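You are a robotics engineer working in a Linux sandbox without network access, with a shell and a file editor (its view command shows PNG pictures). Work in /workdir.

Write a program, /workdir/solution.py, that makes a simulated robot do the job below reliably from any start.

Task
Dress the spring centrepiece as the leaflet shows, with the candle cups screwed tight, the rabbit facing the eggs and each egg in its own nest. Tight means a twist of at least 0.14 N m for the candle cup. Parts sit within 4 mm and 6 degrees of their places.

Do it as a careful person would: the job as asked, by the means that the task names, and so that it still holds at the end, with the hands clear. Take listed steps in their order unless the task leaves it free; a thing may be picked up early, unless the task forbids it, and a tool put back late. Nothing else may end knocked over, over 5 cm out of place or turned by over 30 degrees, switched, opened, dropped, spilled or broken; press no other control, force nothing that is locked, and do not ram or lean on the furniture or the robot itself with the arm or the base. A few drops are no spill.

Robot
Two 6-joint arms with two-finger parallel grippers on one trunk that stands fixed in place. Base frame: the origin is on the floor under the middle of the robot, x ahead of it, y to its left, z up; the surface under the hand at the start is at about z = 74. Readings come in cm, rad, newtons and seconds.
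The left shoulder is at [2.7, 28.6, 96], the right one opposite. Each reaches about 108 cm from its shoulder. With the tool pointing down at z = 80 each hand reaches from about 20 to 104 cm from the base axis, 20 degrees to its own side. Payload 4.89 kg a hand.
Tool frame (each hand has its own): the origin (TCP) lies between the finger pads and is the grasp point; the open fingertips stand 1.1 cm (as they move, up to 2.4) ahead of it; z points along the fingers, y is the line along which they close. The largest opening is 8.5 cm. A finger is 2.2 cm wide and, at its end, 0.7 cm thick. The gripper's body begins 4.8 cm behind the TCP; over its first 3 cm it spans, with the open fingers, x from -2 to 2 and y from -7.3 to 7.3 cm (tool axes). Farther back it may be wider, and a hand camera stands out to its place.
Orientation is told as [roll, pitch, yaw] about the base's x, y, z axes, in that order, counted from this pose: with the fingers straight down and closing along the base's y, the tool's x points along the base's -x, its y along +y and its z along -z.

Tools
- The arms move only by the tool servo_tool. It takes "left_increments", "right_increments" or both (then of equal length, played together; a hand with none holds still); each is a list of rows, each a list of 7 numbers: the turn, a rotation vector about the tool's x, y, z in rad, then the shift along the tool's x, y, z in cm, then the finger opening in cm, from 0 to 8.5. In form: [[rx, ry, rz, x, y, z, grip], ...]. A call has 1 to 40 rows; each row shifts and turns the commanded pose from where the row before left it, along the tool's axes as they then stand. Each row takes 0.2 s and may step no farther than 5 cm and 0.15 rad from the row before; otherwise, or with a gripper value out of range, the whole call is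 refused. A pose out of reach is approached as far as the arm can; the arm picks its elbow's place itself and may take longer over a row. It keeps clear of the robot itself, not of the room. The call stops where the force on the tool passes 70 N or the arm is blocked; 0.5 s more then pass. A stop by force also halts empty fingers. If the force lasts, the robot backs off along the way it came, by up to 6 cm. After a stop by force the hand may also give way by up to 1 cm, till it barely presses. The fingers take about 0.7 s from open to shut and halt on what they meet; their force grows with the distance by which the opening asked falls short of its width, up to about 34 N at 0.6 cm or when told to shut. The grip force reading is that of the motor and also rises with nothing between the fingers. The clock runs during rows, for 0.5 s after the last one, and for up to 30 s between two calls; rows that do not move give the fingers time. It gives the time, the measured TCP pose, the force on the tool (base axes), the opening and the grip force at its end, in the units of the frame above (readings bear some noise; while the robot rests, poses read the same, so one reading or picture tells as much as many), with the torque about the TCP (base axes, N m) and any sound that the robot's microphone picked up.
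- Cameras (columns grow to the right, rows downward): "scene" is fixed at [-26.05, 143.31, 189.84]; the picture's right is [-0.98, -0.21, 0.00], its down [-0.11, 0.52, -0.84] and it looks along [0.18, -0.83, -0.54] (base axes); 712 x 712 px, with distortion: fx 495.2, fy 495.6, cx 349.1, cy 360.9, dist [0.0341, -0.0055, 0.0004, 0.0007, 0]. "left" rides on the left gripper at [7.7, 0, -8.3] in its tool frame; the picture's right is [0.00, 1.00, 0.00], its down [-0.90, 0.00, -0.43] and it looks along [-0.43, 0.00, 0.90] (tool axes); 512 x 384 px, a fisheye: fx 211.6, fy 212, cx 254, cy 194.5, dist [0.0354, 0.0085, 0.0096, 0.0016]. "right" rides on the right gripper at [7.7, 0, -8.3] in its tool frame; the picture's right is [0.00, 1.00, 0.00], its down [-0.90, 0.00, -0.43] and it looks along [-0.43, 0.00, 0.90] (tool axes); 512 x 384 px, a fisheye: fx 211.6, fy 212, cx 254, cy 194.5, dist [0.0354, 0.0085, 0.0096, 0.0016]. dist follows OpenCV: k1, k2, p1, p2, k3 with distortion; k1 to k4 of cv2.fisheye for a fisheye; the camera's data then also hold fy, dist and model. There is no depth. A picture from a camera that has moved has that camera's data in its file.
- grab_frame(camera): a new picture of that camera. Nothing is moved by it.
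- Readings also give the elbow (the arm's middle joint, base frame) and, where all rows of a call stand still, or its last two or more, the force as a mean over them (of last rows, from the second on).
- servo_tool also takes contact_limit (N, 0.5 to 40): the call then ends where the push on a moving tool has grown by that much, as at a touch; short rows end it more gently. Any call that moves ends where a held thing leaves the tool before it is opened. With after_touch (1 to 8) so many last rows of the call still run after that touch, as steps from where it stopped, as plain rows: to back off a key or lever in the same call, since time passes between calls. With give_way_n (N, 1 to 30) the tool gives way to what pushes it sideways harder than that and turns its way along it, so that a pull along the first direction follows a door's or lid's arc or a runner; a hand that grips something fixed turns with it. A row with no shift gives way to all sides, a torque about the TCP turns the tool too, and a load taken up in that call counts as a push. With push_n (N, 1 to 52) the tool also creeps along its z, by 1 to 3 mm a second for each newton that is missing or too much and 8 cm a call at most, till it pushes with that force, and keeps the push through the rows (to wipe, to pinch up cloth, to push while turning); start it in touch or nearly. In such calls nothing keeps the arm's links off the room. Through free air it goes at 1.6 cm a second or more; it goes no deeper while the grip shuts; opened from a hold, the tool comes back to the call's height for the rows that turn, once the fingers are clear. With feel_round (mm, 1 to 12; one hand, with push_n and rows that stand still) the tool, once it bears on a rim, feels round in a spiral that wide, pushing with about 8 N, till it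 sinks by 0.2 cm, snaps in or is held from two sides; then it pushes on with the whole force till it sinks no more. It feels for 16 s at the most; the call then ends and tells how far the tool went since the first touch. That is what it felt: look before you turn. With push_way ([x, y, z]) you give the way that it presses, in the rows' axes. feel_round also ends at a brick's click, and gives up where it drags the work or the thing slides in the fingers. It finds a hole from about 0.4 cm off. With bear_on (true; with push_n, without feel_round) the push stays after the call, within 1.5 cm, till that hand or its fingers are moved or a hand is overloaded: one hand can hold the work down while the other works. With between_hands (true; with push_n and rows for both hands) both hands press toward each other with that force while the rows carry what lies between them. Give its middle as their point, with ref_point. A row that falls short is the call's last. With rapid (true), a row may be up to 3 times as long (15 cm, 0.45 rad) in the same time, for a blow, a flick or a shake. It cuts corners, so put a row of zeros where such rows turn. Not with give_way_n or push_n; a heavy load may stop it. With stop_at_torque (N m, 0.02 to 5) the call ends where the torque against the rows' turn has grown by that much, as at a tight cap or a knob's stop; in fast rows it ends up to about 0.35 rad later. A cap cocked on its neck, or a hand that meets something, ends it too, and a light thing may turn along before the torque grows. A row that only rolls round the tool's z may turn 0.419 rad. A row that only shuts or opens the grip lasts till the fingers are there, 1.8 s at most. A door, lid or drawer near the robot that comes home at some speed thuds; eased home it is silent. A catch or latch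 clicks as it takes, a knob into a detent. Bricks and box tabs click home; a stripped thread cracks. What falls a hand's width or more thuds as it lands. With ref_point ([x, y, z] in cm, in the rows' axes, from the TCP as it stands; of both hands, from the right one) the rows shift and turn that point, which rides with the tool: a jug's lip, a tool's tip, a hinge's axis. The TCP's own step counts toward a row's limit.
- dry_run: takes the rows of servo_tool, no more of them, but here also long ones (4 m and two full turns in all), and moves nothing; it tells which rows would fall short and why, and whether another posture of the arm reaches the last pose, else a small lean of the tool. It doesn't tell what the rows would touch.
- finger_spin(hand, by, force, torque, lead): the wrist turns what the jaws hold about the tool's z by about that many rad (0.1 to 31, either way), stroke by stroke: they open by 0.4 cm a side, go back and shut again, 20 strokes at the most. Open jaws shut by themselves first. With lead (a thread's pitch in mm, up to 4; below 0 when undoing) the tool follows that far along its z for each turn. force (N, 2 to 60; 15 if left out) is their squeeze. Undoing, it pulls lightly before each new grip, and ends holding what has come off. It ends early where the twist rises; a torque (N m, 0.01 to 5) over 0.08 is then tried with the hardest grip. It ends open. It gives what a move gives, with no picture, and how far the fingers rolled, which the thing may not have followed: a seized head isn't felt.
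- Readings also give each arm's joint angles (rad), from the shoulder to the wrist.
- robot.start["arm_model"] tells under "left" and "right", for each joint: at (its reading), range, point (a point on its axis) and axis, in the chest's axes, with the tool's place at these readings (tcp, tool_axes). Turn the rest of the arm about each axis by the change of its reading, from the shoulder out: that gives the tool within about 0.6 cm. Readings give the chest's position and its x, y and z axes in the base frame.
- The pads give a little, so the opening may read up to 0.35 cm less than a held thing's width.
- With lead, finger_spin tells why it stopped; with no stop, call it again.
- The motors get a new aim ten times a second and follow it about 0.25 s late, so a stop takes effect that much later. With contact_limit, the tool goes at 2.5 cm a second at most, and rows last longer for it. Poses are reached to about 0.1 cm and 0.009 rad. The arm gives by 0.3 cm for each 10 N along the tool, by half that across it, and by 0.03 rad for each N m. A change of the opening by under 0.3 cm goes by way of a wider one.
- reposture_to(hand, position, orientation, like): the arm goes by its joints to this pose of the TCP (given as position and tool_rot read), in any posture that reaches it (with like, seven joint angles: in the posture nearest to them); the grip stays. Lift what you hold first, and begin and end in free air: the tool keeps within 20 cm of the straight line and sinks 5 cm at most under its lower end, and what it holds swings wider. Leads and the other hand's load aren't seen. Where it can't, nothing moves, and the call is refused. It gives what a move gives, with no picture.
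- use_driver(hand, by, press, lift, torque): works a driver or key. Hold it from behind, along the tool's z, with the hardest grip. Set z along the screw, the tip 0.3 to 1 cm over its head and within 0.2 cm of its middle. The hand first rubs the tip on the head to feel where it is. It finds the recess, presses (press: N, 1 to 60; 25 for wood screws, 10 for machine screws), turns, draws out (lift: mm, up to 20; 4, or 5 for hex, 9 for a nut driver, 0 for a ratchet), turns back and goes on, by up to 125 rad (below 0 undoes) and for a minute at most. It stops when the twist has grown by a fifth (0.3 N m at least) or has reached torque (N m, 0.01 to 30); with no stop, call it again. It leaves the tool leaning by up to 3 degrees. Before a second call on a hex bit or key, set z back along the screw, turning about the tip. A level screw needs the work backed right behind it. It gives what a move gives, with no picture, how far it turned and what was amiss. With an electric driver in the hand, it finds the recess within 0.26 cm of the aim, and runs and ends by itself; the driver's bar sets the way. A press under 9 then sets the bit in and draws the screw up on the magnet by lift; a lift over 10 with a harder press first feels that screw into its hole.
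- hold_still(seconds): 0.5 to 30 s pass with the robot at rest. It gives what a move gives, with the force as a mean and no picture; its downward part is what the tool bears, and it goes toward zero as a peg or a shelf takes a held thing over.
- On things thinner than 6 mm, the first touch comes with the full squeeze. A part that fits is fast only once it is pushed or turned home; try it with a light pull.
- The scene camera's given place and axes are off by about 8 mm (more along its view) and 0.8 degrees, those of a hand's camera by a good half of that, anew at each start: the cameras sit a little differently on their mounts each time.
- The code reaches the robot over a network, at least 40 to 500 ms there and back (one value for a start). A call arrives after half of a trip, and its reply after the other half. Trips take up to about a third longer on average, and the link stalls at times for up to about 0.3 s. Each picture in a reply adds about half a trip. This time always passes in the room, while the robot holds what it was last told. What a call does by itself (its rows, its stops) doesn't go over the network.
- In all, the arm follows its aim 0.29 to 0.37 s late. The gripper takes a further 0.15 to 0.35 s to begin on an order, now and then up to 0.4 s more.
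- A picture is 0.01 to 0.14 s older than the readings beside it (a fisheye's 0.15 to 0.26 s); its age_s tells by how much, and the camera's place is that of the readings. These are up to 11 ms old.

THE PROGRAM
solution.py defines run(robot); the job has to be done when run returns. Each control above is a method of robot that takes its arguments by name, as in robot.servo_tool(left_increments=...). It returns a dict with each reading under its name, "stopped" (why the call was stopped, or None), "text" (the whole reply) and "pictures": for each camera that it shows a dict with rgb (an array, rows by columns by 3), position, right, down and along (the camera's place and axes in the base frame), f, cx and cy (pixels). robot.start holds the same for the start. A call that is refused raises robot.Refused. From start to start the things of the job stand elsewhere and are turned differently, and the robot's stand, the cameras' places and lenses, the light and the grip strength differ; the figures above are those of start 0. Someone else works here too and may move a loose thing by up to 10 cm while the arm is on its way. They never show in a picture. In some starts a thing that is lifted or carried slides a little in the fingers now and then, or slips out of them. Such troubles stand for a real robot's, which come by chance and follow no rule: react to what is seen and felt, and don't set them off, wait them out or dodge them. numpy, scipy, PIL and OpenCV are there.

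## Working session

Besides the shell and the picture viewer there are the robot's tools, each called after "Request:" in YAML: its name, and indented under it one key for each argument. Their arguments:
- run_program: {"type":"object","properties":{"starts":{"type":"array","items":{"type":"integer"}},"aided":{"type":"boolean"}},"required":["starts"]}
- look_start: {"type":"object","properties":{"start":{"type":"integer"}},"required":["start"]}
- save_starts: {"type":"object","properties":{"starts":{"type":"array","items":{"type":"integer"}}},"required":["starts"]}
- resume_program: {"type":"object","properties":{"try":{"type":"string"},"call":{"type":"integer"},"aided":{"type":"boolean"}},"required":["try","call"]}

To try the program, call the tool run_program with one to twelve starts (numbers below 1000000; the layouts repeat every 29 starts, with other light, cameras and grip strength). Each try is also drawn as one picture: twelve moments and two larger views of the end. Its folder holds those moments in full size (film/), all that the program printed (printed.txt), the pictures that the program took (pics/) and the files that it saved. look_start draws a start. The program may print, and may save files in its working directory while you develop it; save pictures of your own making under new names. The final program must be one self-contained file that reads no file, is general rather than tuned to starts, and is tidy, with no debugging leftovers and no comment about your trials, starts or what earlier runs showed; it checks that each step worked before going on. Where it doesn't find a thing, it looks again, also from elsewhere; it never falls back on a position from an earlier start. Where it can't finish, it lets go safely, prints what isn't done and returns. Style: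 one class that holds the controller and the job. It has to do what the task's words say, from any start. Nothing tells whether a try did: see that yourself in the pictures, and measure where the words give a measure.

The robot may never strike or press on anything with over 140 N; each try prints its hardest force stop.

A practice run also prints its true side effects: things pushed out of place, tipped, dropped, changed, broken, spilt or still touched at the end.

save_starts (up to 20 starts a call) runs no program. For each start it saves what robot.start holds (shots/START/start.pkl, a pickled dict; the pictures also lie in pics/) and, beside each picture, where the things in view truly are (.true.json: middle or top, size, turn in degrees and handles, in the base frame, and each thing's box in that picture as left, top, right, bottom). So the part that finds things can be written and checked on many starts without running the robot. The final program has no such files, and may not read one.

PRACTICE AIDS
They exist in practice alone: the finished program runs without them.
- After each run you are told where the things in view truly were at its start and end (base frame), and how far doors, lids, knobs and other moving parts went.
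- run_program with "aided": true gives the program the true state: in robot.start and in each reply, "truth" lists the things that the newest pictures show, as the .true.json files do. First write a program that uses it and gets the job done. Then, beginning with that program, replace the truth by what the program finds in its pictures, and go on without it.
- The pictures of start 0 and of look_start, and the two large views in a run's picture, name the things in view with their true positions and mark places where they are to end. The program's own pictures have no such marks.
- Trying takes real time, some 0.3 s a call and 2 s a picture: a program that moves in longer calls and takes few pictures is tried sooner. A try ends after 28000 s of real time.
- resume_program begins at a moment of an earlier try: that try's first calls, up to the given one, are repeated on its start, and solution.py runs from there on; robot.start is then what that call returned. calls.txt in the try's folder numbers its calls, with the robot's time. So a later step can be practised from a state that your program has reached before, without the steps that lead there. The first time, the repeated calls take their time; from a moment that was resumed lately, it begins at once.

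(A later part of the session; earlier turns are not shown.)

```bash
cd /workdir && cat dev/hooks.py dev/x_drop.py dev/lib.py dev/fake.py dev/odd.py dev/ed.py; ls dev runs
```

```text
# ================================================================ development only
import pickle, time, traceback, resource
np.set_printoptions(precision=2, suppress=True, linewidth=200)
_log = open('log.txt', 'w'); _crops = []; _records = []
def say(*a): print(*a, file=_log, flush=True)
def _crop(v, kind, pose, label, size=150):
    c=carried(pose,kind.middle); e=v.pose[:3,3]; l=unit(c-e); half=kind.radius+1.2
    r=unit(np.cross(l,UP+[.01,0,0])); dn=np.cross(l,r)
    g=grid(*[np.linspace(-half,half,size)]*2); im=np.ascontiguousarray(sample(v.rgb,project(v,c+g[...,:1]*dn+g[...,1:]*r)))
    pts,n=outline(kind,pose,e,.3); q=e+(pts-e)*(np.linalg.norm(c-e)/((pts-e)@l))[:,None]-c
    for a in q: cv2.circle(im,(int(round((a@r/half+1)*(size-1)/2)),int(round((a@dn/half+1)*(size-1)/2))),0,(0,255,255),-1)
    cv2.putText(im,label,(1,10),0,.36,(255,255,0),1); _crops.append(im)
def _sheet():
    for k in range(0,len(_crops),70):
        ims=_crops[k:k+70]
        while len(ims)%10: ims.append(ims[0]*0)
        cv2.imwrite(f'sheet{k//70}.jpg',np.vstack([np.hstack(ims[i:i+10]) for i in range(0,len(ims),10)])[...,::-1])
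    pickle.dump(_records,open('records.pkl','wb'))
_fit=fit; _last=[None]
def fit(*a,**k):
    _last[0]=_fit(*a,**k); return _last[0]
def _err(kind,pose,goal):
    i=aligned(kind,pose,goal); return '%s %s'%(carried(pose,kind.core)-carried(i,kind.core),np.round(np.degrees(turn_vector(pose[:3,:3]@i[:3,:3].T)),1))
class Dev(Centrepiece):
    n=0
    def at(self): return '[%d %.0f]'%(self.n,self.reading['t'])
    def call(self,name,**k):
        self.n+=1
        try: return super().call(name,**k)
        except self.robot.Refused as e: say(self.at(),'REFUSED',name,e); raise
        finally:
            r=self.reading; o={a:b for a,b in k.items() if 'incr' not in a and a not in('seconds','push_way')}
            h=k.get('hand') or ('left' if 'left_increments' in k else 'right')
            snd=[l for l in r.get('text','').split('\n') if 'sound' in l.lower() or 'heard' in l.lower()]
            if (r['stopped'] and not ('contact_limit' in o and o['contact_limit']==4 and 'as much as was asked' in r['stopped'])) or name=='finger_spin' or 'push_n' in o or snd:
                say(self.at(),'  ',name,h,o,r['stopped'],r[h+'_wrist_force'],r[h+'_width'],r.get('fingers rolled') if name=='finger_spin' else '',self.tool(h)[:3,3],snd or '')
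    def look(self,*hands):
        vs=super().look(*hands)
        for v in vs:
            self.n+=1; v.n=self.n
            _records.append(dict(n=self.n,aim=dict(self.aim),grip=dict(self.grip),table=self.table,hand=v.hand,pose=v.pose,grippers=v.grippers,bed=self.bed,mount=self.mounts[v.hand],things=[(t.kind.name,t.pose) for t in self.known()],held=self.held and self.held.thing.kind.name))
        return vs
    def get_bearings(self):
        super().get_bearings()
        say(self.at(),'bed',self.bed[:3,3],'%.2f'%np.degrees(heading(self.bed)),'missing',[t.kind.name for t in self.things if t.pose is None],'cpu %.0f'%time.process_time())
        for t in self.things:
            if t.pose is not None: _crop(t.views[0],t.kind,t.pose,t.kind.name)
    def find_missing(self,views,fallen,near=None):
        m=[t for t in self.things if t.pose is None]; super().find_missing(views,fallen,near)
        if fallen:
            for t in m:
                say(self.at(),'SEARCH',t.kind.name,near,None if t.pose is None else (carried(t.pose,t.kind.core),round(np.degrees(lean(t.pose)))))
                if t.pose is not None: _crop(t.views[0],t.kind,t.pose,'%d found'%self.n)
    def plan(self,thing,place):
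        p=super().plan(thing,place); tl=lambda T:np.degrees(np.arccos(min(1,-T[2,2])))
        say(self.at(),'PLAN',thing.kind.name,thing.pose[:3,3],'lean %.0f'%np.degrees(lean(thing.pose)),p.hand,'RELAY' if p.place is not place else '',p.place.pose[:3,3],'cost %.1f tilt %.0f %.0f room %.1f %.1f'%(p.cost,tl(p.pick.tool),tl((p.put or p.pick).tool),p.pick.room,(p.put or p.pick).room),'cpu %.0f'%time.process_time())
        return p
    def approach(self,thing,plan):
        b=thing.pose; look=self.look; seen=[]
        self.look=lambda *h:(seen.extend(look(*h)),seen[-len(h):])[1]
        try: r=super().approach(thing,plan)
        finally: del self.look
        say(self.at(),'  near %.2f'%_last[0].score,None if thing.pose is None else _err(thing.kind,thing.pose,b),'' if r is not None else 'AGAIN')
        _crop(seen[0],thing.kind,thing.pose if len(seen)==1 else b,'%d near'%seen[0].n)
        return r
    def pick(self,thing,plan,tool):
        super().pick(thing,plan,tool); say(self.at(),'  width',self.held.width,self.reading[plan.hand+'_width'])
    def hand_over(self,place):
        say(self.at(),'  HAND OVER from',self.held.hand); self.note=''; r=super().hand_over(place); say(self.at(),'  HAND OVER done',self.held.width,self.reading['left_wrist_force'],self.reading['right_wrist_force']); return r
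    def follow_bed(self,views):
        b=self.bed; super().follow_bed(views)
        self.note='bed %s %s'%((inv(b)@self.bed)[:2,3],'LOST' if self.bed_lost else '')
    def check_neighbours(self,thing,views):
        r=super().check_neighbours(thing,views)
        if not r: say(self.at(),'  NEIGHBOUR moved')
        return r
    def attempt(self,step,*a):
        r=super().attempt(step,*a)
        if r is not None: say(self.at(),'TROUBLE',step.__name__,repr(r))
        return r
    def review(self):
        say(self.at(),'REVIEW'); super().review()
    def lose(self,thing):
        say(self.at(),'  lose',thing.kind.name,thing.pose[:3,3]); super().lose(thing)
    def fit_held(self,views):
        t=self.held.thing; b=t.pose; f=super().fit_held(views)
        say(self.at(),'  held %.2f/%.1f'%(f.score,f.shown),_err(t.kind,t.pose,b),self.note)
        for v in views: _crop(v,t.kind,t.pose,'%d held %.2f'%(v.n,f.score))
        return f
    def lower(self,place,tool,feel):
        t=self.held.thing; h=self.held.hand; r=super().lower(place,tool,feel)
        say(self.at(),'  lower',r if r else 'FAILED',(inv(self.bed)@t.pose)[:3,3]-place.pose[:3,3],self.reading[h+'_wrist_force'])
        return r
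    def measure(self,thing,place,views):
        f=super().measure(thing,place,views)
        say(self.at(),'  inspect',thing.kind.name,f.good if f.good else 'FAILED','%.2f/%.1f'%(f.score,f.shown),_err(thing.kind,f.pose,self.bed@place.pose))
        for v in views[:1 if thing.place and f.good else 2]: _crop(v,thing.kind,f.pose,'%d in %.2f'%(getattr(v,'n',0),f.score))
        return f
    def fill(self,place):
        if LIMIT and self.n>LIMIT: raise KeyboardInterrupt
        super().fill(place)
def run(robot):
    d=Dev(robot)
    try: PREPARE(d); d.run()
    except KeyboardInterrupt: print('limit')
    except Exception: traceback.print_exc(); say(traceback.format_exc())
    finally:
        _sheet(); print(d.at(),'cpu %.0f mem %d'%(time.process_time(),resource.getrusage(0).ru_maxrss/1024))
LIMIT=1100
PREPARE=lambda d:None

_rng=[None]
class Dropper(Dev):
    def go(self,hand,corners,step=3.0):
        if self.held and self.held.hand==hand and step==2.2:
            k=self.held.thing.kind; key='egg' if 'egg' in k.name else 'candle' if k in (TALL,SHORT) else k.name
            self.seen[key]=self.seen.get(key,0)+1
            if self.drops.get(key)==self.seen[key]:
                poses=self.line(hand,corners,step); n=max(2,int(len(poses)*_rng[0].uniform(.3,.9)))
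                self.play(hand,poses[:n])
                say(self.at(),'DROP',k.name,self.held.thing.pose[:3,3],'rel bed',carried(inv(self.bed),self.held.thing.pose[:3,3]))
                self.robot.servo_tool(**{hand+'_increments':[[0]*6+[min(8.5,self.held.width+1.5)]]})
                if self.play(hand,poses[n:] or poses[-1:]): raise RuntimeError('stopped')
                self.set_grip(hand,0); return
        super().go(hand,corners,step)
def run(robot):
    d=Dropper(robot); rng=_rng[0]=np.random.default_rng(int(robot.start['pictures']['left']['rgb'].sum()))
    d.seen={}; d.drops={}
    for k in rng.permutation(5)[:3]:
        key,n=[('candle cup',2),('candle',2),('egg',4),('boxwood ball',4),('rabbit',1)][k]; d.drops[key]=int(rng.integers(1,n+1))
    print(d.drops)
    try: d.run()
    except KeyboardInterrupt: print('limit')
    except Exception: traceback.print_exc(); say(traceback.format_exc())
    finally:
        _sheet(); print(d.at(),'cpu %.0f mem %d'%(time.process_time(),resource.getrusage(0).ru_maxrss/1024))
LIMIT=1200
import pickle,glob,os,sys,time
ROOT='/workdir'
for f in sorted(glob.glob(ROOT+'/src/[a-r]_*.py')): exec(compile(open(f).read(),f,'exec'))
np.set_printoptions(precision=2,suppress=True,linewidth=170)
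def dataset(s):
    return pickle.load(open(sorted(glob.glob(f'{ROOT}/runs/0[01][0-9]_start{s}/data.pkl'))[-1],'rb'))
def truth(d):
    T={}
    for e in d:
        t=e['truth']; t=t['things'] if isinstance(t,dict) else t
        for x in t or []: T[(x['name'],tuple(x['centre']))]=x
    return list(T.values())
def calibrated(s):
    f=f'{ROOT}/dev/cache/cal{s}.pkl'; d=dataset(s)
    if not os.path.exists(f):
        os.makedirs(ROOT+'/dev/cache',exist_ok=True)
        tb=[t for t in truth(d) if 'bed' in t['name']][0]
        bed0=frame([*tb['centre'][:2],74],yawed(np.radians(tb['yaw']+90)))
        vs=[make_view(e['pic'],e['hand'],e['mount'],{e['hand']:(e['tool'],e['width'])}) for e in d]
        m0={e['hand']:e['mount'] for e in d}
        rs=[find_rings(v,bed0,1.5,0.036) for v in vs]
        def un(p): return {h:nudged(m0[h],p[6*i:6*i+6]) for i,h in enumerate(HANDS)},frame(bed0[:3,3]+[p[12],p[13],0],bed0[:3,:3]@yawed(p[14]))
        def res(p):
            m,bed=un(p); e=[]
            for v,r in zip(vs,rs):
                v.pose=v.tool@m[v.hand]
                if len(r.numbers)>3: e.append(ring_errors(v,r,bed))
            return np.concatenate(e)
        pickle.dump(un(least_squares(res,np.zeros(15),loss='soft_l1',f_scale=.3).x),open(f,'wb'))
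    m,bed=pickle.load(open(f,'rb'))
    vs=[make_view(e['pic'],e['hand'],m[e['hand']],{e['hand']:(e['tool'],e['width'])}) for e in d]
    for v,e in zip(vs,d): v.tag=e['tag']
    return vs,bed,truth(d),m
def tile(ims,n,name='a'):
    ims=list(ims)
    while len(ims)%n: ims.append(ims[0]*0)
    cv2.imwrite(f'{ROOT}/dev/{name}.png',np.clip(np.vstack([np.hstack(ims[i:i+n]) for i in range(0,len(ims),n)]),0,255).astype(np.uint8)[...,::-1])
STAND=[2,2,1e-3,1e-3,1e-3,1.]; FREE=[2,2,2,.5,.5,.5]
def crop(v,body,pose,half=None,size=240,others=()):
    c=carried(pose,body.middle); e=v.pose[:3,3]; l=unit(c-e); half=half or body.radius+1
    r=unit(np.cross(l,UP+[.01,0,0])); dn=np.cross(l,r)
    g=grid(*[np.linspace(-half,half,size)]*2); im=np.ascontiguousarray(sample(v.rgb,project(v,c+g[...,:1]*dn+g[...,1:]*r)))
    for b,p in [(body,pose),*others]:
        pts,n=outline(b,p,e,.2); q=e+(pts-e)*(np.linalg.norm(c-e)/((pts-e)@l))[:,None]-c
        for a in q: cv2.circle(im,(int(round((a@r/half+1)*(size-1)/2)),int(round((a@dn/half+1)*(size-1)/2))),0,(0,255,255),-1)
    return im
def nearest(vs,p,n=4):
    ok=[v for v in vs if sample(v.free,project(v,np.array([p]*2)))[0]>.99]
    return sorted(ok,key=lambda v:np.linalg.norm(v.pose[:3,3]-p))[:n]
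def xviews(run,s):
    m,bed=pickle.load(open(f'{ROOT}/dev/cache/cal{s}.pkl','rb')); d=pickle.load(open(f'{ROOT}/runs/{run}_start{s}/x.pkl','rb'))
    vs=[make_view(e['pic'],e['hand'],m[e['hand']],{e['hand']:(e['tool'],e['width'])}) for e in d]
    for v,e in zip(vs,d): v.tag=e['tag']; v.tools=e['tools']; v.truth=e['truth']
    return vs,bed
KIND={k.name:k for k in [CARROT,BALL,GREEN,YELLOW,BLUE,PINK,FENCE,RABBIT,TALL,SHORT,SPOOL,CUP,LEAFLET]}
def world(s):
    w=pickle.load(open(f'{ROOT}/dev/cache/world{s}.pkl','rb')); w['things']=[Record(kind=KIND[n],pose=p) for n,p in w['things']]; return w
import json

class Run:
    def __init__(s,name):
        s.dir=f'{ROOT}/runs/{name}'; s.rec=pickle.load(open(s.dir+'/records.pkl','rb'))
        fs=[f for f in sorted(glob.glob(s.dir+'/pics/*.png'),key=lambda f:int(os.path.basename(f).split('_')[0])) if not os.path.basename(f).startswith('000')]
        fs=fs[len(fs)-len(s.rec):]
        s.by={r['n']:(r,f) for r,f in zip(s.rec,fs)}
    def view(s,n):
        r,f=s.by[n]; pic=json.load(open(f[:-4]+'.json')); pic['rgb']=cv2.imread(f)[...,::-1].copy()
        v=make_view(pic,r['hand'],r['mount'] if n>50 else [x for x in s.rec if x['hand']==r['hand']][-1]['mount'],r['grippers']); v.n=n; v.rec=r
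        v.things=[Record(kind=KIND[k],pose=p) for k,p in r['things']]; return v
    def show(s,ns,cols=3,scale=1,name='a'):
        ims=[]
        for n in ns:
            im=cv2.resize(s.view(n).rgb,None,fx=scale,fy=scale); cv2.putText(im,str(n),(4,16),0,.6,(255,255,0),2); ims.append(im)
        tile(ims,cols,name)
exec(open('/workdir/dev/lib.py').read()); exec(open('/workdir/src/s_job.py').read())
def offline(s):
    class Rb: Refused=ValueError; start=pickle.load(open(f'/workdir/shots/{s}/start.pkl','rb'))
    return Centrepiece(Rb)
def at_record(name,n):
    R=Run(name); s=int(name.split('start')[1])%29; c=offline(s); v=R.view(n); r=v.rec
    c.bed=r['bed']; c.height=c.bed[2,3]; c.table=r.get('table') or world(s)['table']
    c.mounts={h:[x for x in R.rec if x['hand']==h][-1]['mount'] for h in HANDS}
    for t in v.things:
        if t.kind is LEAFLET: c.leaflet.pose=t.pose
        else: [o for o in c.things if o.kind is t.kind and o.pose is None][0].pose=t.pose
    first=[x for x in R.rec if x['n']>50][0]
    c.solids=furniture(c.table)+racks([Record(kind=KIND[k],pose=p) for k,p in first['things']],c.height)
    for h,(T,w) in r['grippers'].items(): c.aim[h]=T; c.grip[h]=w; c.reading[h+'_width']=w
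    if r['held']:
        _,_,h,t=min((np.linalg.norm(carried(t.pose,t.kind.core)-T[:3,3]),id(t),h,t) for t in c.known() if t.kind.name==r['held'] for h,(T,w) in r['grippers'].items())
        c.held=Record(hand=h,thing=t,pose=inv(c.aim[h])@t.pose,width=r['grippers'][h][1],opening=r['grippers'][h][1]+1)
    return c
import sys,re,itertools
# prints only the unusual lines of a log, each with the plan it belongs to
for d in sys.argv[1:]:
    print('=====',d); plan=None; last=None; rep=0; review=False
    for l in open(d+'/log.txt'):
        l=re.sub(r' +',' ',l.rstrip()); l=re.sub(r'stopped in row \d+ \(\w+ hand\):|; the commanded pose.*?(?= \[)| cpu \d+','',l)
        body=l.split('] ',1)[-1]
        if 'REVIEW' in l: plan=l; continue
        if 'PLAN' in l:
            plan=l; c=float(re.search(r'cost ([\d.]+)',l).group(1))
            if c<8.5: continue
        else:
            odd=any(w in l for w in('TROUBLE','SEARCH','NEIGH','AGAIN','LOST','REFUSED','lose','Trace','Error','File','HAND','DROP')) or ('inspect' in l and 'FAILED' in l) or ('servo_tool' in l and 'feel_round' not in l) or "['" in l and 'missing' in l
            m=re.search(r'held ([\d.]+)/[\d.]+ \[(.*?)\] \[(.*?)\]',l)
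            if m: odd=odd or float(m.group(1))<.48 or max(abs(float(x)) for x in m.group(2).split())>.45 or max(abs(float(x)) for x in m.group(3).split())>9
            if 'lower FAILED' in l: rep+=1; odd=odd or rep>1
            if 'lower True' in l: rep=0
            if not odd: continue
        if body==last: continue
        last=body
        if plan: print(plan[:150]); 
        if plan!=l: print('    ',l[:190])
        plan=None
def sub(p,*pairs):
    s=open(p).read()
    for a,b in pairs:
        assert s.count(a)==1,(p,s.count(a),a)
        s=s.replace(a,b)
    open(p,'w').write(s)
def span(p,start,end,new):
    s=open(p).read(); assert s.count(start)==1,start; i=s.index(start); j=s.index(end,i+1); open(p,'w').write(s[:i]+new+s[j:])
dev:
a.png
b.png
ba.py
ba2.py
base.py
cache
cal.py
cal1.pkl
cam.py
collect.py
det.sh
ed.py
fake.py
fitrab.py
fitshape.py
geo.py
hooks.py
kin.py
left.png
lg.sh
lib.py
m0.png
m12.png
m18.png
m24.png
m6.png
mk.sh
mkx.sh
odd.py
ortho.py
right.png
scene.png
sheet.py
t_a.py
t_bd.py
t_bed.py
t_cal.py
t_col.py
t_cup.py
t_det.py
t_ex.py
t_first.py
t_fit.py
t_fit2.py
t_held.py
t_leaf.py
t_lie.py
t_meet.py
t_mos.py
t_nb.py
t_plan.py
t_plot.py
t_proto.py
t_r.py
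t_rab.py
t_review.py
t_room.py
t_run.py
t_shape.py
t_stud.py
t_tab.py
t_up.py
t_v.py
t_watch.py
t_x.py
x1.py
x2.py
x3.py
x_drop.py
xbase.py

runs:
003_start1
004_start1
005_start1
006_start1
007_start1
008_start1
009_start0
010_start1
010_start10
010_start11
010_start12
010_start2
010_start3
010_start4
010_start5
010_start6
010_start7
010_start8
010_start9
011_start1
012_start1
013_start1
014_start3
015_start1
015_start3
016_start0
016_start12
016_start2
016_start5
016_start6
016_start7
016_start8
016_start9
017_start13
017_start14
017_start15
017_start16
017_start17
017_start18
017_start19
017_start20
018_start14
019_start17
020_start21
020_start22
020_start23
020_start24
020_start25
020_start26
021_start27
021_start28
021_start30
021_start33
021_start37
021_start39
021_start40
021_start53
```

```bash
cd /workdir && python dev/odd.py runs/021_start39 runs/021_start37 | cut -c1-200 | head -150
```

```text
===== runs/021_start39
[82 279] PLAN candle cup [59.54 26.2 73.98] lean 0 left [2.4 7.8 3.33] cost 0.9 tilt 0 0 room 2.0 2.0
     [90 301] DROP candle cup [68.27 9.97 80.39] rel bed [-4.92 11.81 6.41]
     [91 305] lose candle cup [75.79 6.27 80.68]
     [91 305] TROUBLE fill RuntimeError('the candle cup slipped out of the fingers')
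     [101 327] SEARCH candle cup [75.8 6.25 76.98] (array([68.23, 9.96, 78.92]), 0)
[149 564] PLAN fence [74.87 26.11 74.98] lean 0 left [7.88 0. 1.2 ] cost 1.5 tilt 0 0 room 1.9 2.0
     [161 594] held 0.79/1.2 [ 0.02 0.05 -0.55] [ 0. -0. 0.] bed [-0.01 -0.01]
[328 991] PLAN boxwood ball [ 85.25 -40.2 76.29] lean 95 right [-6.6 14.9 1. ] cost 4.1 tilt 40 55 room 1.3 2.0
     [331 999] lose boxwood ball [ 85.25 -40.2 76.29]
     [340 1017] SEARCH boxwood ball [ 86.19 -45.9 76.98] (array([ 84.6 , -45.55, 75.67]), 89)
     [340 1017] near 0.18 [-1.59 0.35 -0.1 ] [ -6.1 -0. -10.6] AGAIN
[380 1118] PLAN green egg [53.64 8.29 73.98] lean 0 left [-6.6 -9.39 1.7 ] cost 1.3 tilt 0 0 room 2.0 1.0
     [387 1139] DROP green egg [54.92 6.48 83.69] rel bed [-18.29 8.99 9.71]
     [388 1144] lose green egg [ 67.43 -11.44 79.34]
     [388 1144] TROUBLE fill RuntimeError('the green egg slipped out of the fingers')
     [399 1170] SEARCH green egg [ 67.45 -11.44 76.98] (array([61.38, 6.54, 77.01]), 40)
[399 1170] PLAN green egg [60.62 7.73 75.33] lean 40 right [-6.6 -9.39 1.7 ] cost 2.6 tilt 40 0 room 1.1 1.0
     [411 1207] held 0.53/1.2 [-0. 0.08 -0.71] [ 5.8 -14.8 -0. ] bed [ 0.06 -0.02]
     [423 1235] inspect green egg FAILED 0.82/1.6 [0.51 0.38 0.25] [-12.4 24.2 -0. ]
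     [433 1258] inspect green egg FAILED 0.76/2.7 [0.5 0.35 0.22] [-10.6 25.7 0. ]
     [433 1258] TROUBLE fill RuntimeError("the green egg doesn't sit right")
[433 1258] PLAN green egg [ 67.07 -11.37 76.15] lean 28 right [-6.6 -9.39 1.7 ] cost 4.4 tilt 14 15 room 0.5 0.6
     [446 1289] servo_tool right {'push_n': 8, 'give_way_n': 2} None [-1.6, -0.4, 8.3] 3.41 [ 67.06 -11.13 80.05]
     [451 1295] inspect green egg FAILED 0.75/1.7 [ 0.47 -0.07 0.32] [ -29.7 -106.4 0. ]
     [461 1314] inspect green egg FAILED 0.84/2.3 [ 0.59 -0.18 0.21] [ 0.9 31.8 0. ]
     [461 1314] TROUBLE fill RuntimeError("the green egg doesn't sit right")
[461 1314] PLAN green egg [ 66.93 -11.46 76.22] lean 32 right RELAY [-17.82 -3.05 0. ] cost 8.8 tilt 16 45 room 0.3 1.7
[479 1353] PLAN green egg [55.92 -4.92 73.98] lean 0 right [-6.6 -9.39 1.7 ] cost 1.3 tilt 0 0 room 2.0 1.0
     [483 1362] lose green egg [55.92 -4.92 73.98]
     [494 1379] SEARCH green egg [55.92 -4.92 76.98] (array([53.26, -5.59, 75.59]), 98)
     [494 1379] near 0.35 [-2.66 -0.68 -0.59] [-12.5 97.1 0. ] AGAIN
[593 1593] PLAN short candle [88.06 26.02 73.98] lean 0 left [ 2.4 -7.8 4.67] cost 1.8 tilt 0 0 room 1.9 1.0
     [601 1623] DROP short candle [77.05 -7.23 89.58] rel bed [ 3.17 -5.71 15.6 ]
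     [602 1627] lose short candle [76.34 -9.38 82.73]
     [602 1627] TROUBLE fill RuntimeError('the short candle slipped out of the fingers')
     [611 1647] SEARCH short candle [76.36 -9.39 76.98] None
     [635 1704] SEARCH short candle None (array([101.18, -54.34, 77.48]), 0)
[635 1704] PLAN short candle [101.18 -54.34 73.98] lean 0 right [ 2.4 -7.8 4.67] cost 29.3 tilt 15 15 room -0.4 2.0
     [638 1723] lose short candle [101.18 -54.34 73.98]
     [647 1737] SEARCH short candle [101.18 -54.34 76.98] (array([101.31, -53.15, 78.94]), 3)
     [647 1737] near 0.31 [0.14 1.19 1.46] [-2.8 -0.6 -0. ] AGAIN
[647 1737] PLAN short candle [101.35 -53.32 75.45] lean 3 right [ 2.4 -7.8 4.67] cost 28.2 tilt 17 15 room -0.4 2.0
     [653 1756] TROUBLE fill RuntimeError("the right hand didn't get where it was sent (it fell short)")
[653 1756] PLAN short candle [100.42 -51.87 75.71] lean 14 right [ 2.4 -7.8 4.67] cost 27.5 tilt 26 30 room -0.3 1.8
     [656 1763] lose short candle [100.42 -51.87 75.71]
     [665 1776] SEARCH short candle [100.95 -52.52 76.98] (array([100.91, -53.02, 79.2 ]), 9)
     [665 1776] near 0.15 [-0.04 -0.5 0.1 ] [-15.5 -1.6 2.1] AGAIN
[665 1776] PLAN short candle [100.47 -53.32 75.75] lean 9 right [ 2.4 -7.8 4.67] cost 27.0 tilt 39 45 room -0.4 1.0
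     [668 1789] lose short candle [100.47 -53.32 75.75]
     [677 1803] SEARCH short candle [100.91 -53.02 76.98] (array([101.76, -52.97, 78.39]), 10)
     [677 1803] near 0.09 [ 0.84 0.05 -0.82] [-0.2 1.4 -0.1] AGAIN
[677 1803] PLAN short candle [101.23 -53.28 74.94] lean 10 right [ 2.4 -7.8 4.67] cost 30.3 tilt 20 30 room -0.4 1.8
     [680 1816] near 0.70 [ 0.02 0.04 -0.05] [-0.2 10.6 -0.9] AGAIN
[680 1816] PLAN short candle [100.63 -53.24 75.04] lean 20 right [ 2.4 -7.8 4.67] cost 29.0 tilt 38 57 room -0.3 1.3
     [683 1823] near 0.54 [ 0.21 -0.18 -0.25] [ 0.7 -8.5 0.5] AGAIN
[683 1823] PLAN short candle [101.34 -53.38 74.66] lean 12 right [ 2.4 -7.8 4.67] cost 31.0 tilt 19 30 room -0.5 1.8
     [687 1835] servo_tool right {'contact_limit': 6}  the force on the tool changed by as much as was asked [0.2, 0.0, 1.6] 5.05 [101.45 -53.21 82.78]
     [688 1837] TROUBLE fill RuntimeError('the fingers missed the short candle')
[688 1837] PLAN short candle [100.67 -52.93 75.01] lean 19 right [ 2.4 -7.8 4.67] cost 31.2 tilt 39 57 room -0.4 1.3
     [691 1844] lose short candle [100.67 -52.93 75.01]
     [700 1858] SEARCH short candle [101.79 -52.96 76.98] (array([101.54, -52.81, 78.86]), 94)
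     [700 1858] near 0.03 [-0.25 0.14 0.54] [ 14.9 -111.5 -5.9] AGAIN
[700 1858] PLAN short candle [105. -52.36 79.12] lean 94 right [ 2.4 -7.8 4.67] cost 31.0 tilt 40 57 room -0.4 1.3
     [703 1868] lose short candle [105. -52.36 79.12]
     [712 1883] SEARCH short candle [101.54 -52.81 76.98] (array([101.18, -53.02, 78.83]), 88)
     [712 1883] near 0.32 [-0.36 -0.21 -0.03] [ -9.1 -4.8 133.4] AGAIN
[712 1883] PLAN tall candle [68.37 42.06 73.98] lean 0 left [2.4 7.8 4.67] cost 1.0 tilt 0 0 room 2.0 2.0
     [719 1908] lose tall candle [68.4 41.53 86.62]
     [719 1908] servo_tool left {}  the held thing left the tool [-0.1, -0.1, 0.0] 0.02 [68.44 41.58 94.66]
     [719 1908] TROUBLE fill RuntimeError('the tall candle slipped out of the fingers')
     [729 1930] SEARCH tall candle [68.42 41.56 76.98] (array([68.29, 42.26, 79.23]), 0)
[746 1973] REVIEW
     [767 2010] inspect fence FAILED 0.33/2.3 [ 0.18 -0.04 0.02] [-0.9 -4.8 -0.9]
     [776 2032] inspect fence FAILED 0.30/2.7 [ 0.14 -0.01 0.11] [-1.5 -1.7 -1.3]
     [776 2032] lose fence [81.51 -1.32 75.18]
     [786 2055] SEARCH fence [81.51 -1.32 76.98] (array([81.61, 3.04, 79.96]), 7)
[786 2055] PLAN fence [81.09 3.27 75.5 ] lean 7 right [7.88 0. 1.2 ] cost 13.2 tilt 7 0 room 0.4 0.2
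     [790 2092] lose fence [81.09 3.27 75.5 ]
     [800 2109] SEARCH fence [81.61 3.04 76.98] None
     [824 2182] SEARCH fence None (array([81.83, 2.36, 80.35]), 4)
     [824 2182] near 0.57 [ 0.22 -0.68 0.39] [ 0.1 -8.6 0.2] AGAIN
[824 2182] PLAN fence [81.98 2.6 75.86] lean 4 right [7.88 0. 1.2 ] cost 27.6 tilt 4 0 room -0.2 0.2
     [829 2224] servo_tool right {'contact_limit': 6}  the force on the tool changed by as much as was asked [1.6, 1.7, 0.0] 2.05 [82.06 0.47 84.34]
     [830 2226] TROUBLE fill RuntimeError('the fingers missed the fence')
[830 2226] PLAN fence [81.76 2.8 75.91] lean 2 left [7.88 0. 1.2 ] cost 24.5 tilt 2 0 room -0.1 0.2
     [834 2235] near 0.48 [ 0.12 0.5 -0.17] [ 8.1 -2.2 -0.6] AGAIN
[834 2235] PLAN fence [82.05 3.94 75.81] lean 11 left [7.88 0. 1.2 ] cost 0.0 tilt 11 11 room 0.3 0.3
     [837 2240] near 0.56 [-0.02 0.22 0.15] [-12.1 -3.6 0.4] AGAIN
[837 2240] PLAN fence [82.3 3.22 75.9 ] lean 6 right [7.88 0. 1.2 ] cost 22.4 tilt 14 15 room -0.2 0.5
     [841 2248] near 0.50 [-0.03 -0.58 -0.06] [-1.4 3.1 -1.1] AGAIN
[841 2248] PLAN fence [82.02 2.52 75.83] lean 4 left [7.88 0. 1.2 ] cost 20.6 tilt 4 0 room 0.0 0.2
     [845 2256] near 0.51 [-0.02 0.31 -0.11] [14.1 0.7 1.6] AGAIN
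[845 2256] PLAN fence [81.94 3.94 75.8 ] lean 11 left [7.88 0. 1.2 ] cost 30.8 tilt 11 0 room -0.3 0.2
     [848 2261] near 0.52 [ 0.09 -0.2 -0.03] [ 6.4 -2.4 0.3] AGAIN
[848 2261] PLAN fence [82.21 4.23 75.9 ] lean 18 left [7.88 0. 1.2 ] cost 13.8 tilt 18 0 room 0.3 0.2
     [858 2291] TROUBLE fill RuntimeError("the left hand didn't get where it was sent (it fell short)")
     [864 2309] held 0.58/0.5 [ 0.03 -0.01 -0.79] [ 1.4 -1.7 -0.6] bed [0. 0.]
[867 2320] PLAN fence [81.91 4.29 75.51] lean 20 right [7.88 0. 1.2 ] cost 13.2 tilt 20 0 room 0.4 0.2
     [871 2328] lose fence [81.91 4.29 75.51]
     [882 2346] SEARCH fence [81.82 2.78 76.98] (array([83.28, 2.4 , 80.7 ]), 35)
     [882 2346] near 0.34 [ 1.46 -0.38 0.95] [-16.1 40.9 -21.8] AGAIN
[882 2346] PLAN fence [80.82 3.21 77.02] lean 35 right [7.88 0. 1.2 ] cost 15.2 tilt 54 45 room 0.9 0.1
     [905 2404] lower FAILED [-0.05 -0.08 4.2 ] [0.8, -1.1, 1.2]
     [910 2410] lower FAILED [0.02 0.04 4.17] [1.0, -0.7, 0.9]
     [915 2416] lower FAILED [-0.06 0.02 4.18] [1.8, -1.7, 0.5]
     [920 2422] lower FAILED [-0.07 0.02 4.15] [1.5, -0.9, 0.5]
     [921 2423] TROUBLE fill RuntimeError("the fence didn't go into its place")
     [928 2438] lower FAILED [0.02 0.02 2.27] [1.0, 0.1, 0.0]
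     [933 2444] lower FAILED [0.06 0.03 2.23] [1.7, -0.3, -1.2]
     [938 2451] lower FAILED [ 0.03 -0.04 2.39] [0.8, 0.3, -0.5]
     [943 2457] lower FAILED [-0.05 -0.03 2.53] [2.3, 0.3, 1.4]
     [948 2463] lower FAILED [ 0.01 -0.05 2.19] [2.7, 0.6, 1.0]
     [953 2469] lower FAILED [-0.05 0.06 2.26] [1.6, -0.5, -0.7]
     [954 2470] TROUBLE put_back RuntimeError("the fence didn't go into its place")
     [955 2472] lose fence [80.75 3.15 79.19]
     [957 2475] lose short candle [ 98.45 -50.83 78.72]
     [957 2475] TROUBLE fill LookupError('no grasp takes the short candle to its place')
     [966 2493] SEARCH fence [101.18 -53.02 76.98] None
     [966 2493] SEARCH short candle [101.18 -53.02 76.98] (array([102.89, -53.39, 77.48]), 0)
     [966 2493] lose short candle [102.89 -53.39 73.98]
     [966 2493] TROUBLE fill LookupError('no grasp takes the short candle to its place')
[966 2493] REVIEW
     [986 2556] inspect fence FAILED 0.39/1.8 [ 0.09 -0.11 -0.21] [-0.2 0.5 -1.6]
     [996 2582] inspect fence FAILED 0.45/2.2 [-0.1 -0.13 -0.4 ] [2.4 0.3 2. ]
     [996 2582] lose fence [81.01 9.67 75.18]
     [996 2582] inspect rabbit FAILED 0.71/3.0 [-0.18 0.19 0.14] [-0.7 -0.3 17.3]
     [1006 2606] inspect rabbit FAILED 0.69/2.5 [-0.1 0.24 0.02] [-0.5 -0.3 18.9]
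     [1017 2633] SEARCH fence [81.01 9.67 76.98] (array([82.6 , 2.29, 80.97]), 28)
     [1017 2633] SEARCH fence [81.01 9.67 76.98] (array([80.66, 8.98, 80.77]), 7)
     [1017 2633] SEARCH short candle [81.01 9.67 76.98] (array([81.64, -3.82, 78.98]), 95)
[1017 2633] PLAN fence [80.67 3.07 76.98] lean 28 right [7.88 0. 1.2 ] cost 30.5 tilt 40 30 room 0.4 -0.4
     [1020 2668] near 0.51 [-0.27 -0.83 0.19] [ 3. -1.7 -1.1] AGAIN
[1020 2668] PLAN fence [80.54 2.48 77.16] lean 27 right [7.88 0. 1.2 ] cost 30.8 tilt 42 30 room 0.4 -0.4
     [1031 2692] held 0.56/1.1 [ 0. -1.11 -1.92] [-35.4 0.6 -1. ] bed [0. 0.]
     [1031 2692] TROUBLE fill RuntimeError('the fence has slid too far in the fingers')
     [1032 2698] lose fence [81.78 -5.47 78.43]
     [1044 2719] SEARCH fence [81.78 -2.86 76.98] None
     [1068 2793] SEARCH fence None None
     [1092 2865] SEARCH fence None (array([85.72, -8.22, 78.25]), 28)
[1092 2865] PLAN fence [80.55 9.55 76.31] lean 7 left RELAY [ 7.88 11. 1.2 ] cost 36.3 tilt 23 30 room 0.7 0.7
     [1095 2902] near 0.53 [-0.06 0.65 0.07] [-2.3 -0.7 -0. ] AGAIN
[1095 2902] PLAN fence [80.54 10.02 76.35] lean 5 left [7.88 0. 1.2 ] cost 32.8 tilt 5 0 room 0.2 -0.4
     [1098 2913] near 0.82 [ 0.07 -0.63 -0.05] [2.3 1.4 0.4] AGAIN
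[1098 2913] PLAN fence [80.5 9.58 76.32] lean 8 left RELAY [ 7.88 11. 1.2 ] cost 36.2 tilt 22 30 room 0.7 0.7
     [1101 2924] near 0.51 [-0.11 0.69 0.08] [-1.8 -0.8 -0.6] AGAIN
[1101 2924] PLAN fence [80.46 10.13 76.38] lean 6 left [7.88 0. 1.2 ] cost 32.7 tilt 6 0 room 0.2 -0.4
     [1104 2935] near 0.83 [ 0.11 -0.69 -0.09] [2.2 0.8 0.6] AGAIN
[1104 2935] PLAN fence [80.5 9.62 76.31] lean 8 left RELAY [ 7.88 11. 1.2 ] cost 36.3 tilt 22 30 room 0.7 0.7
     [1116 2970] lower FAILED [-0.09 -0.02 1.72] [-0.1, -1.0, 1.7]
```

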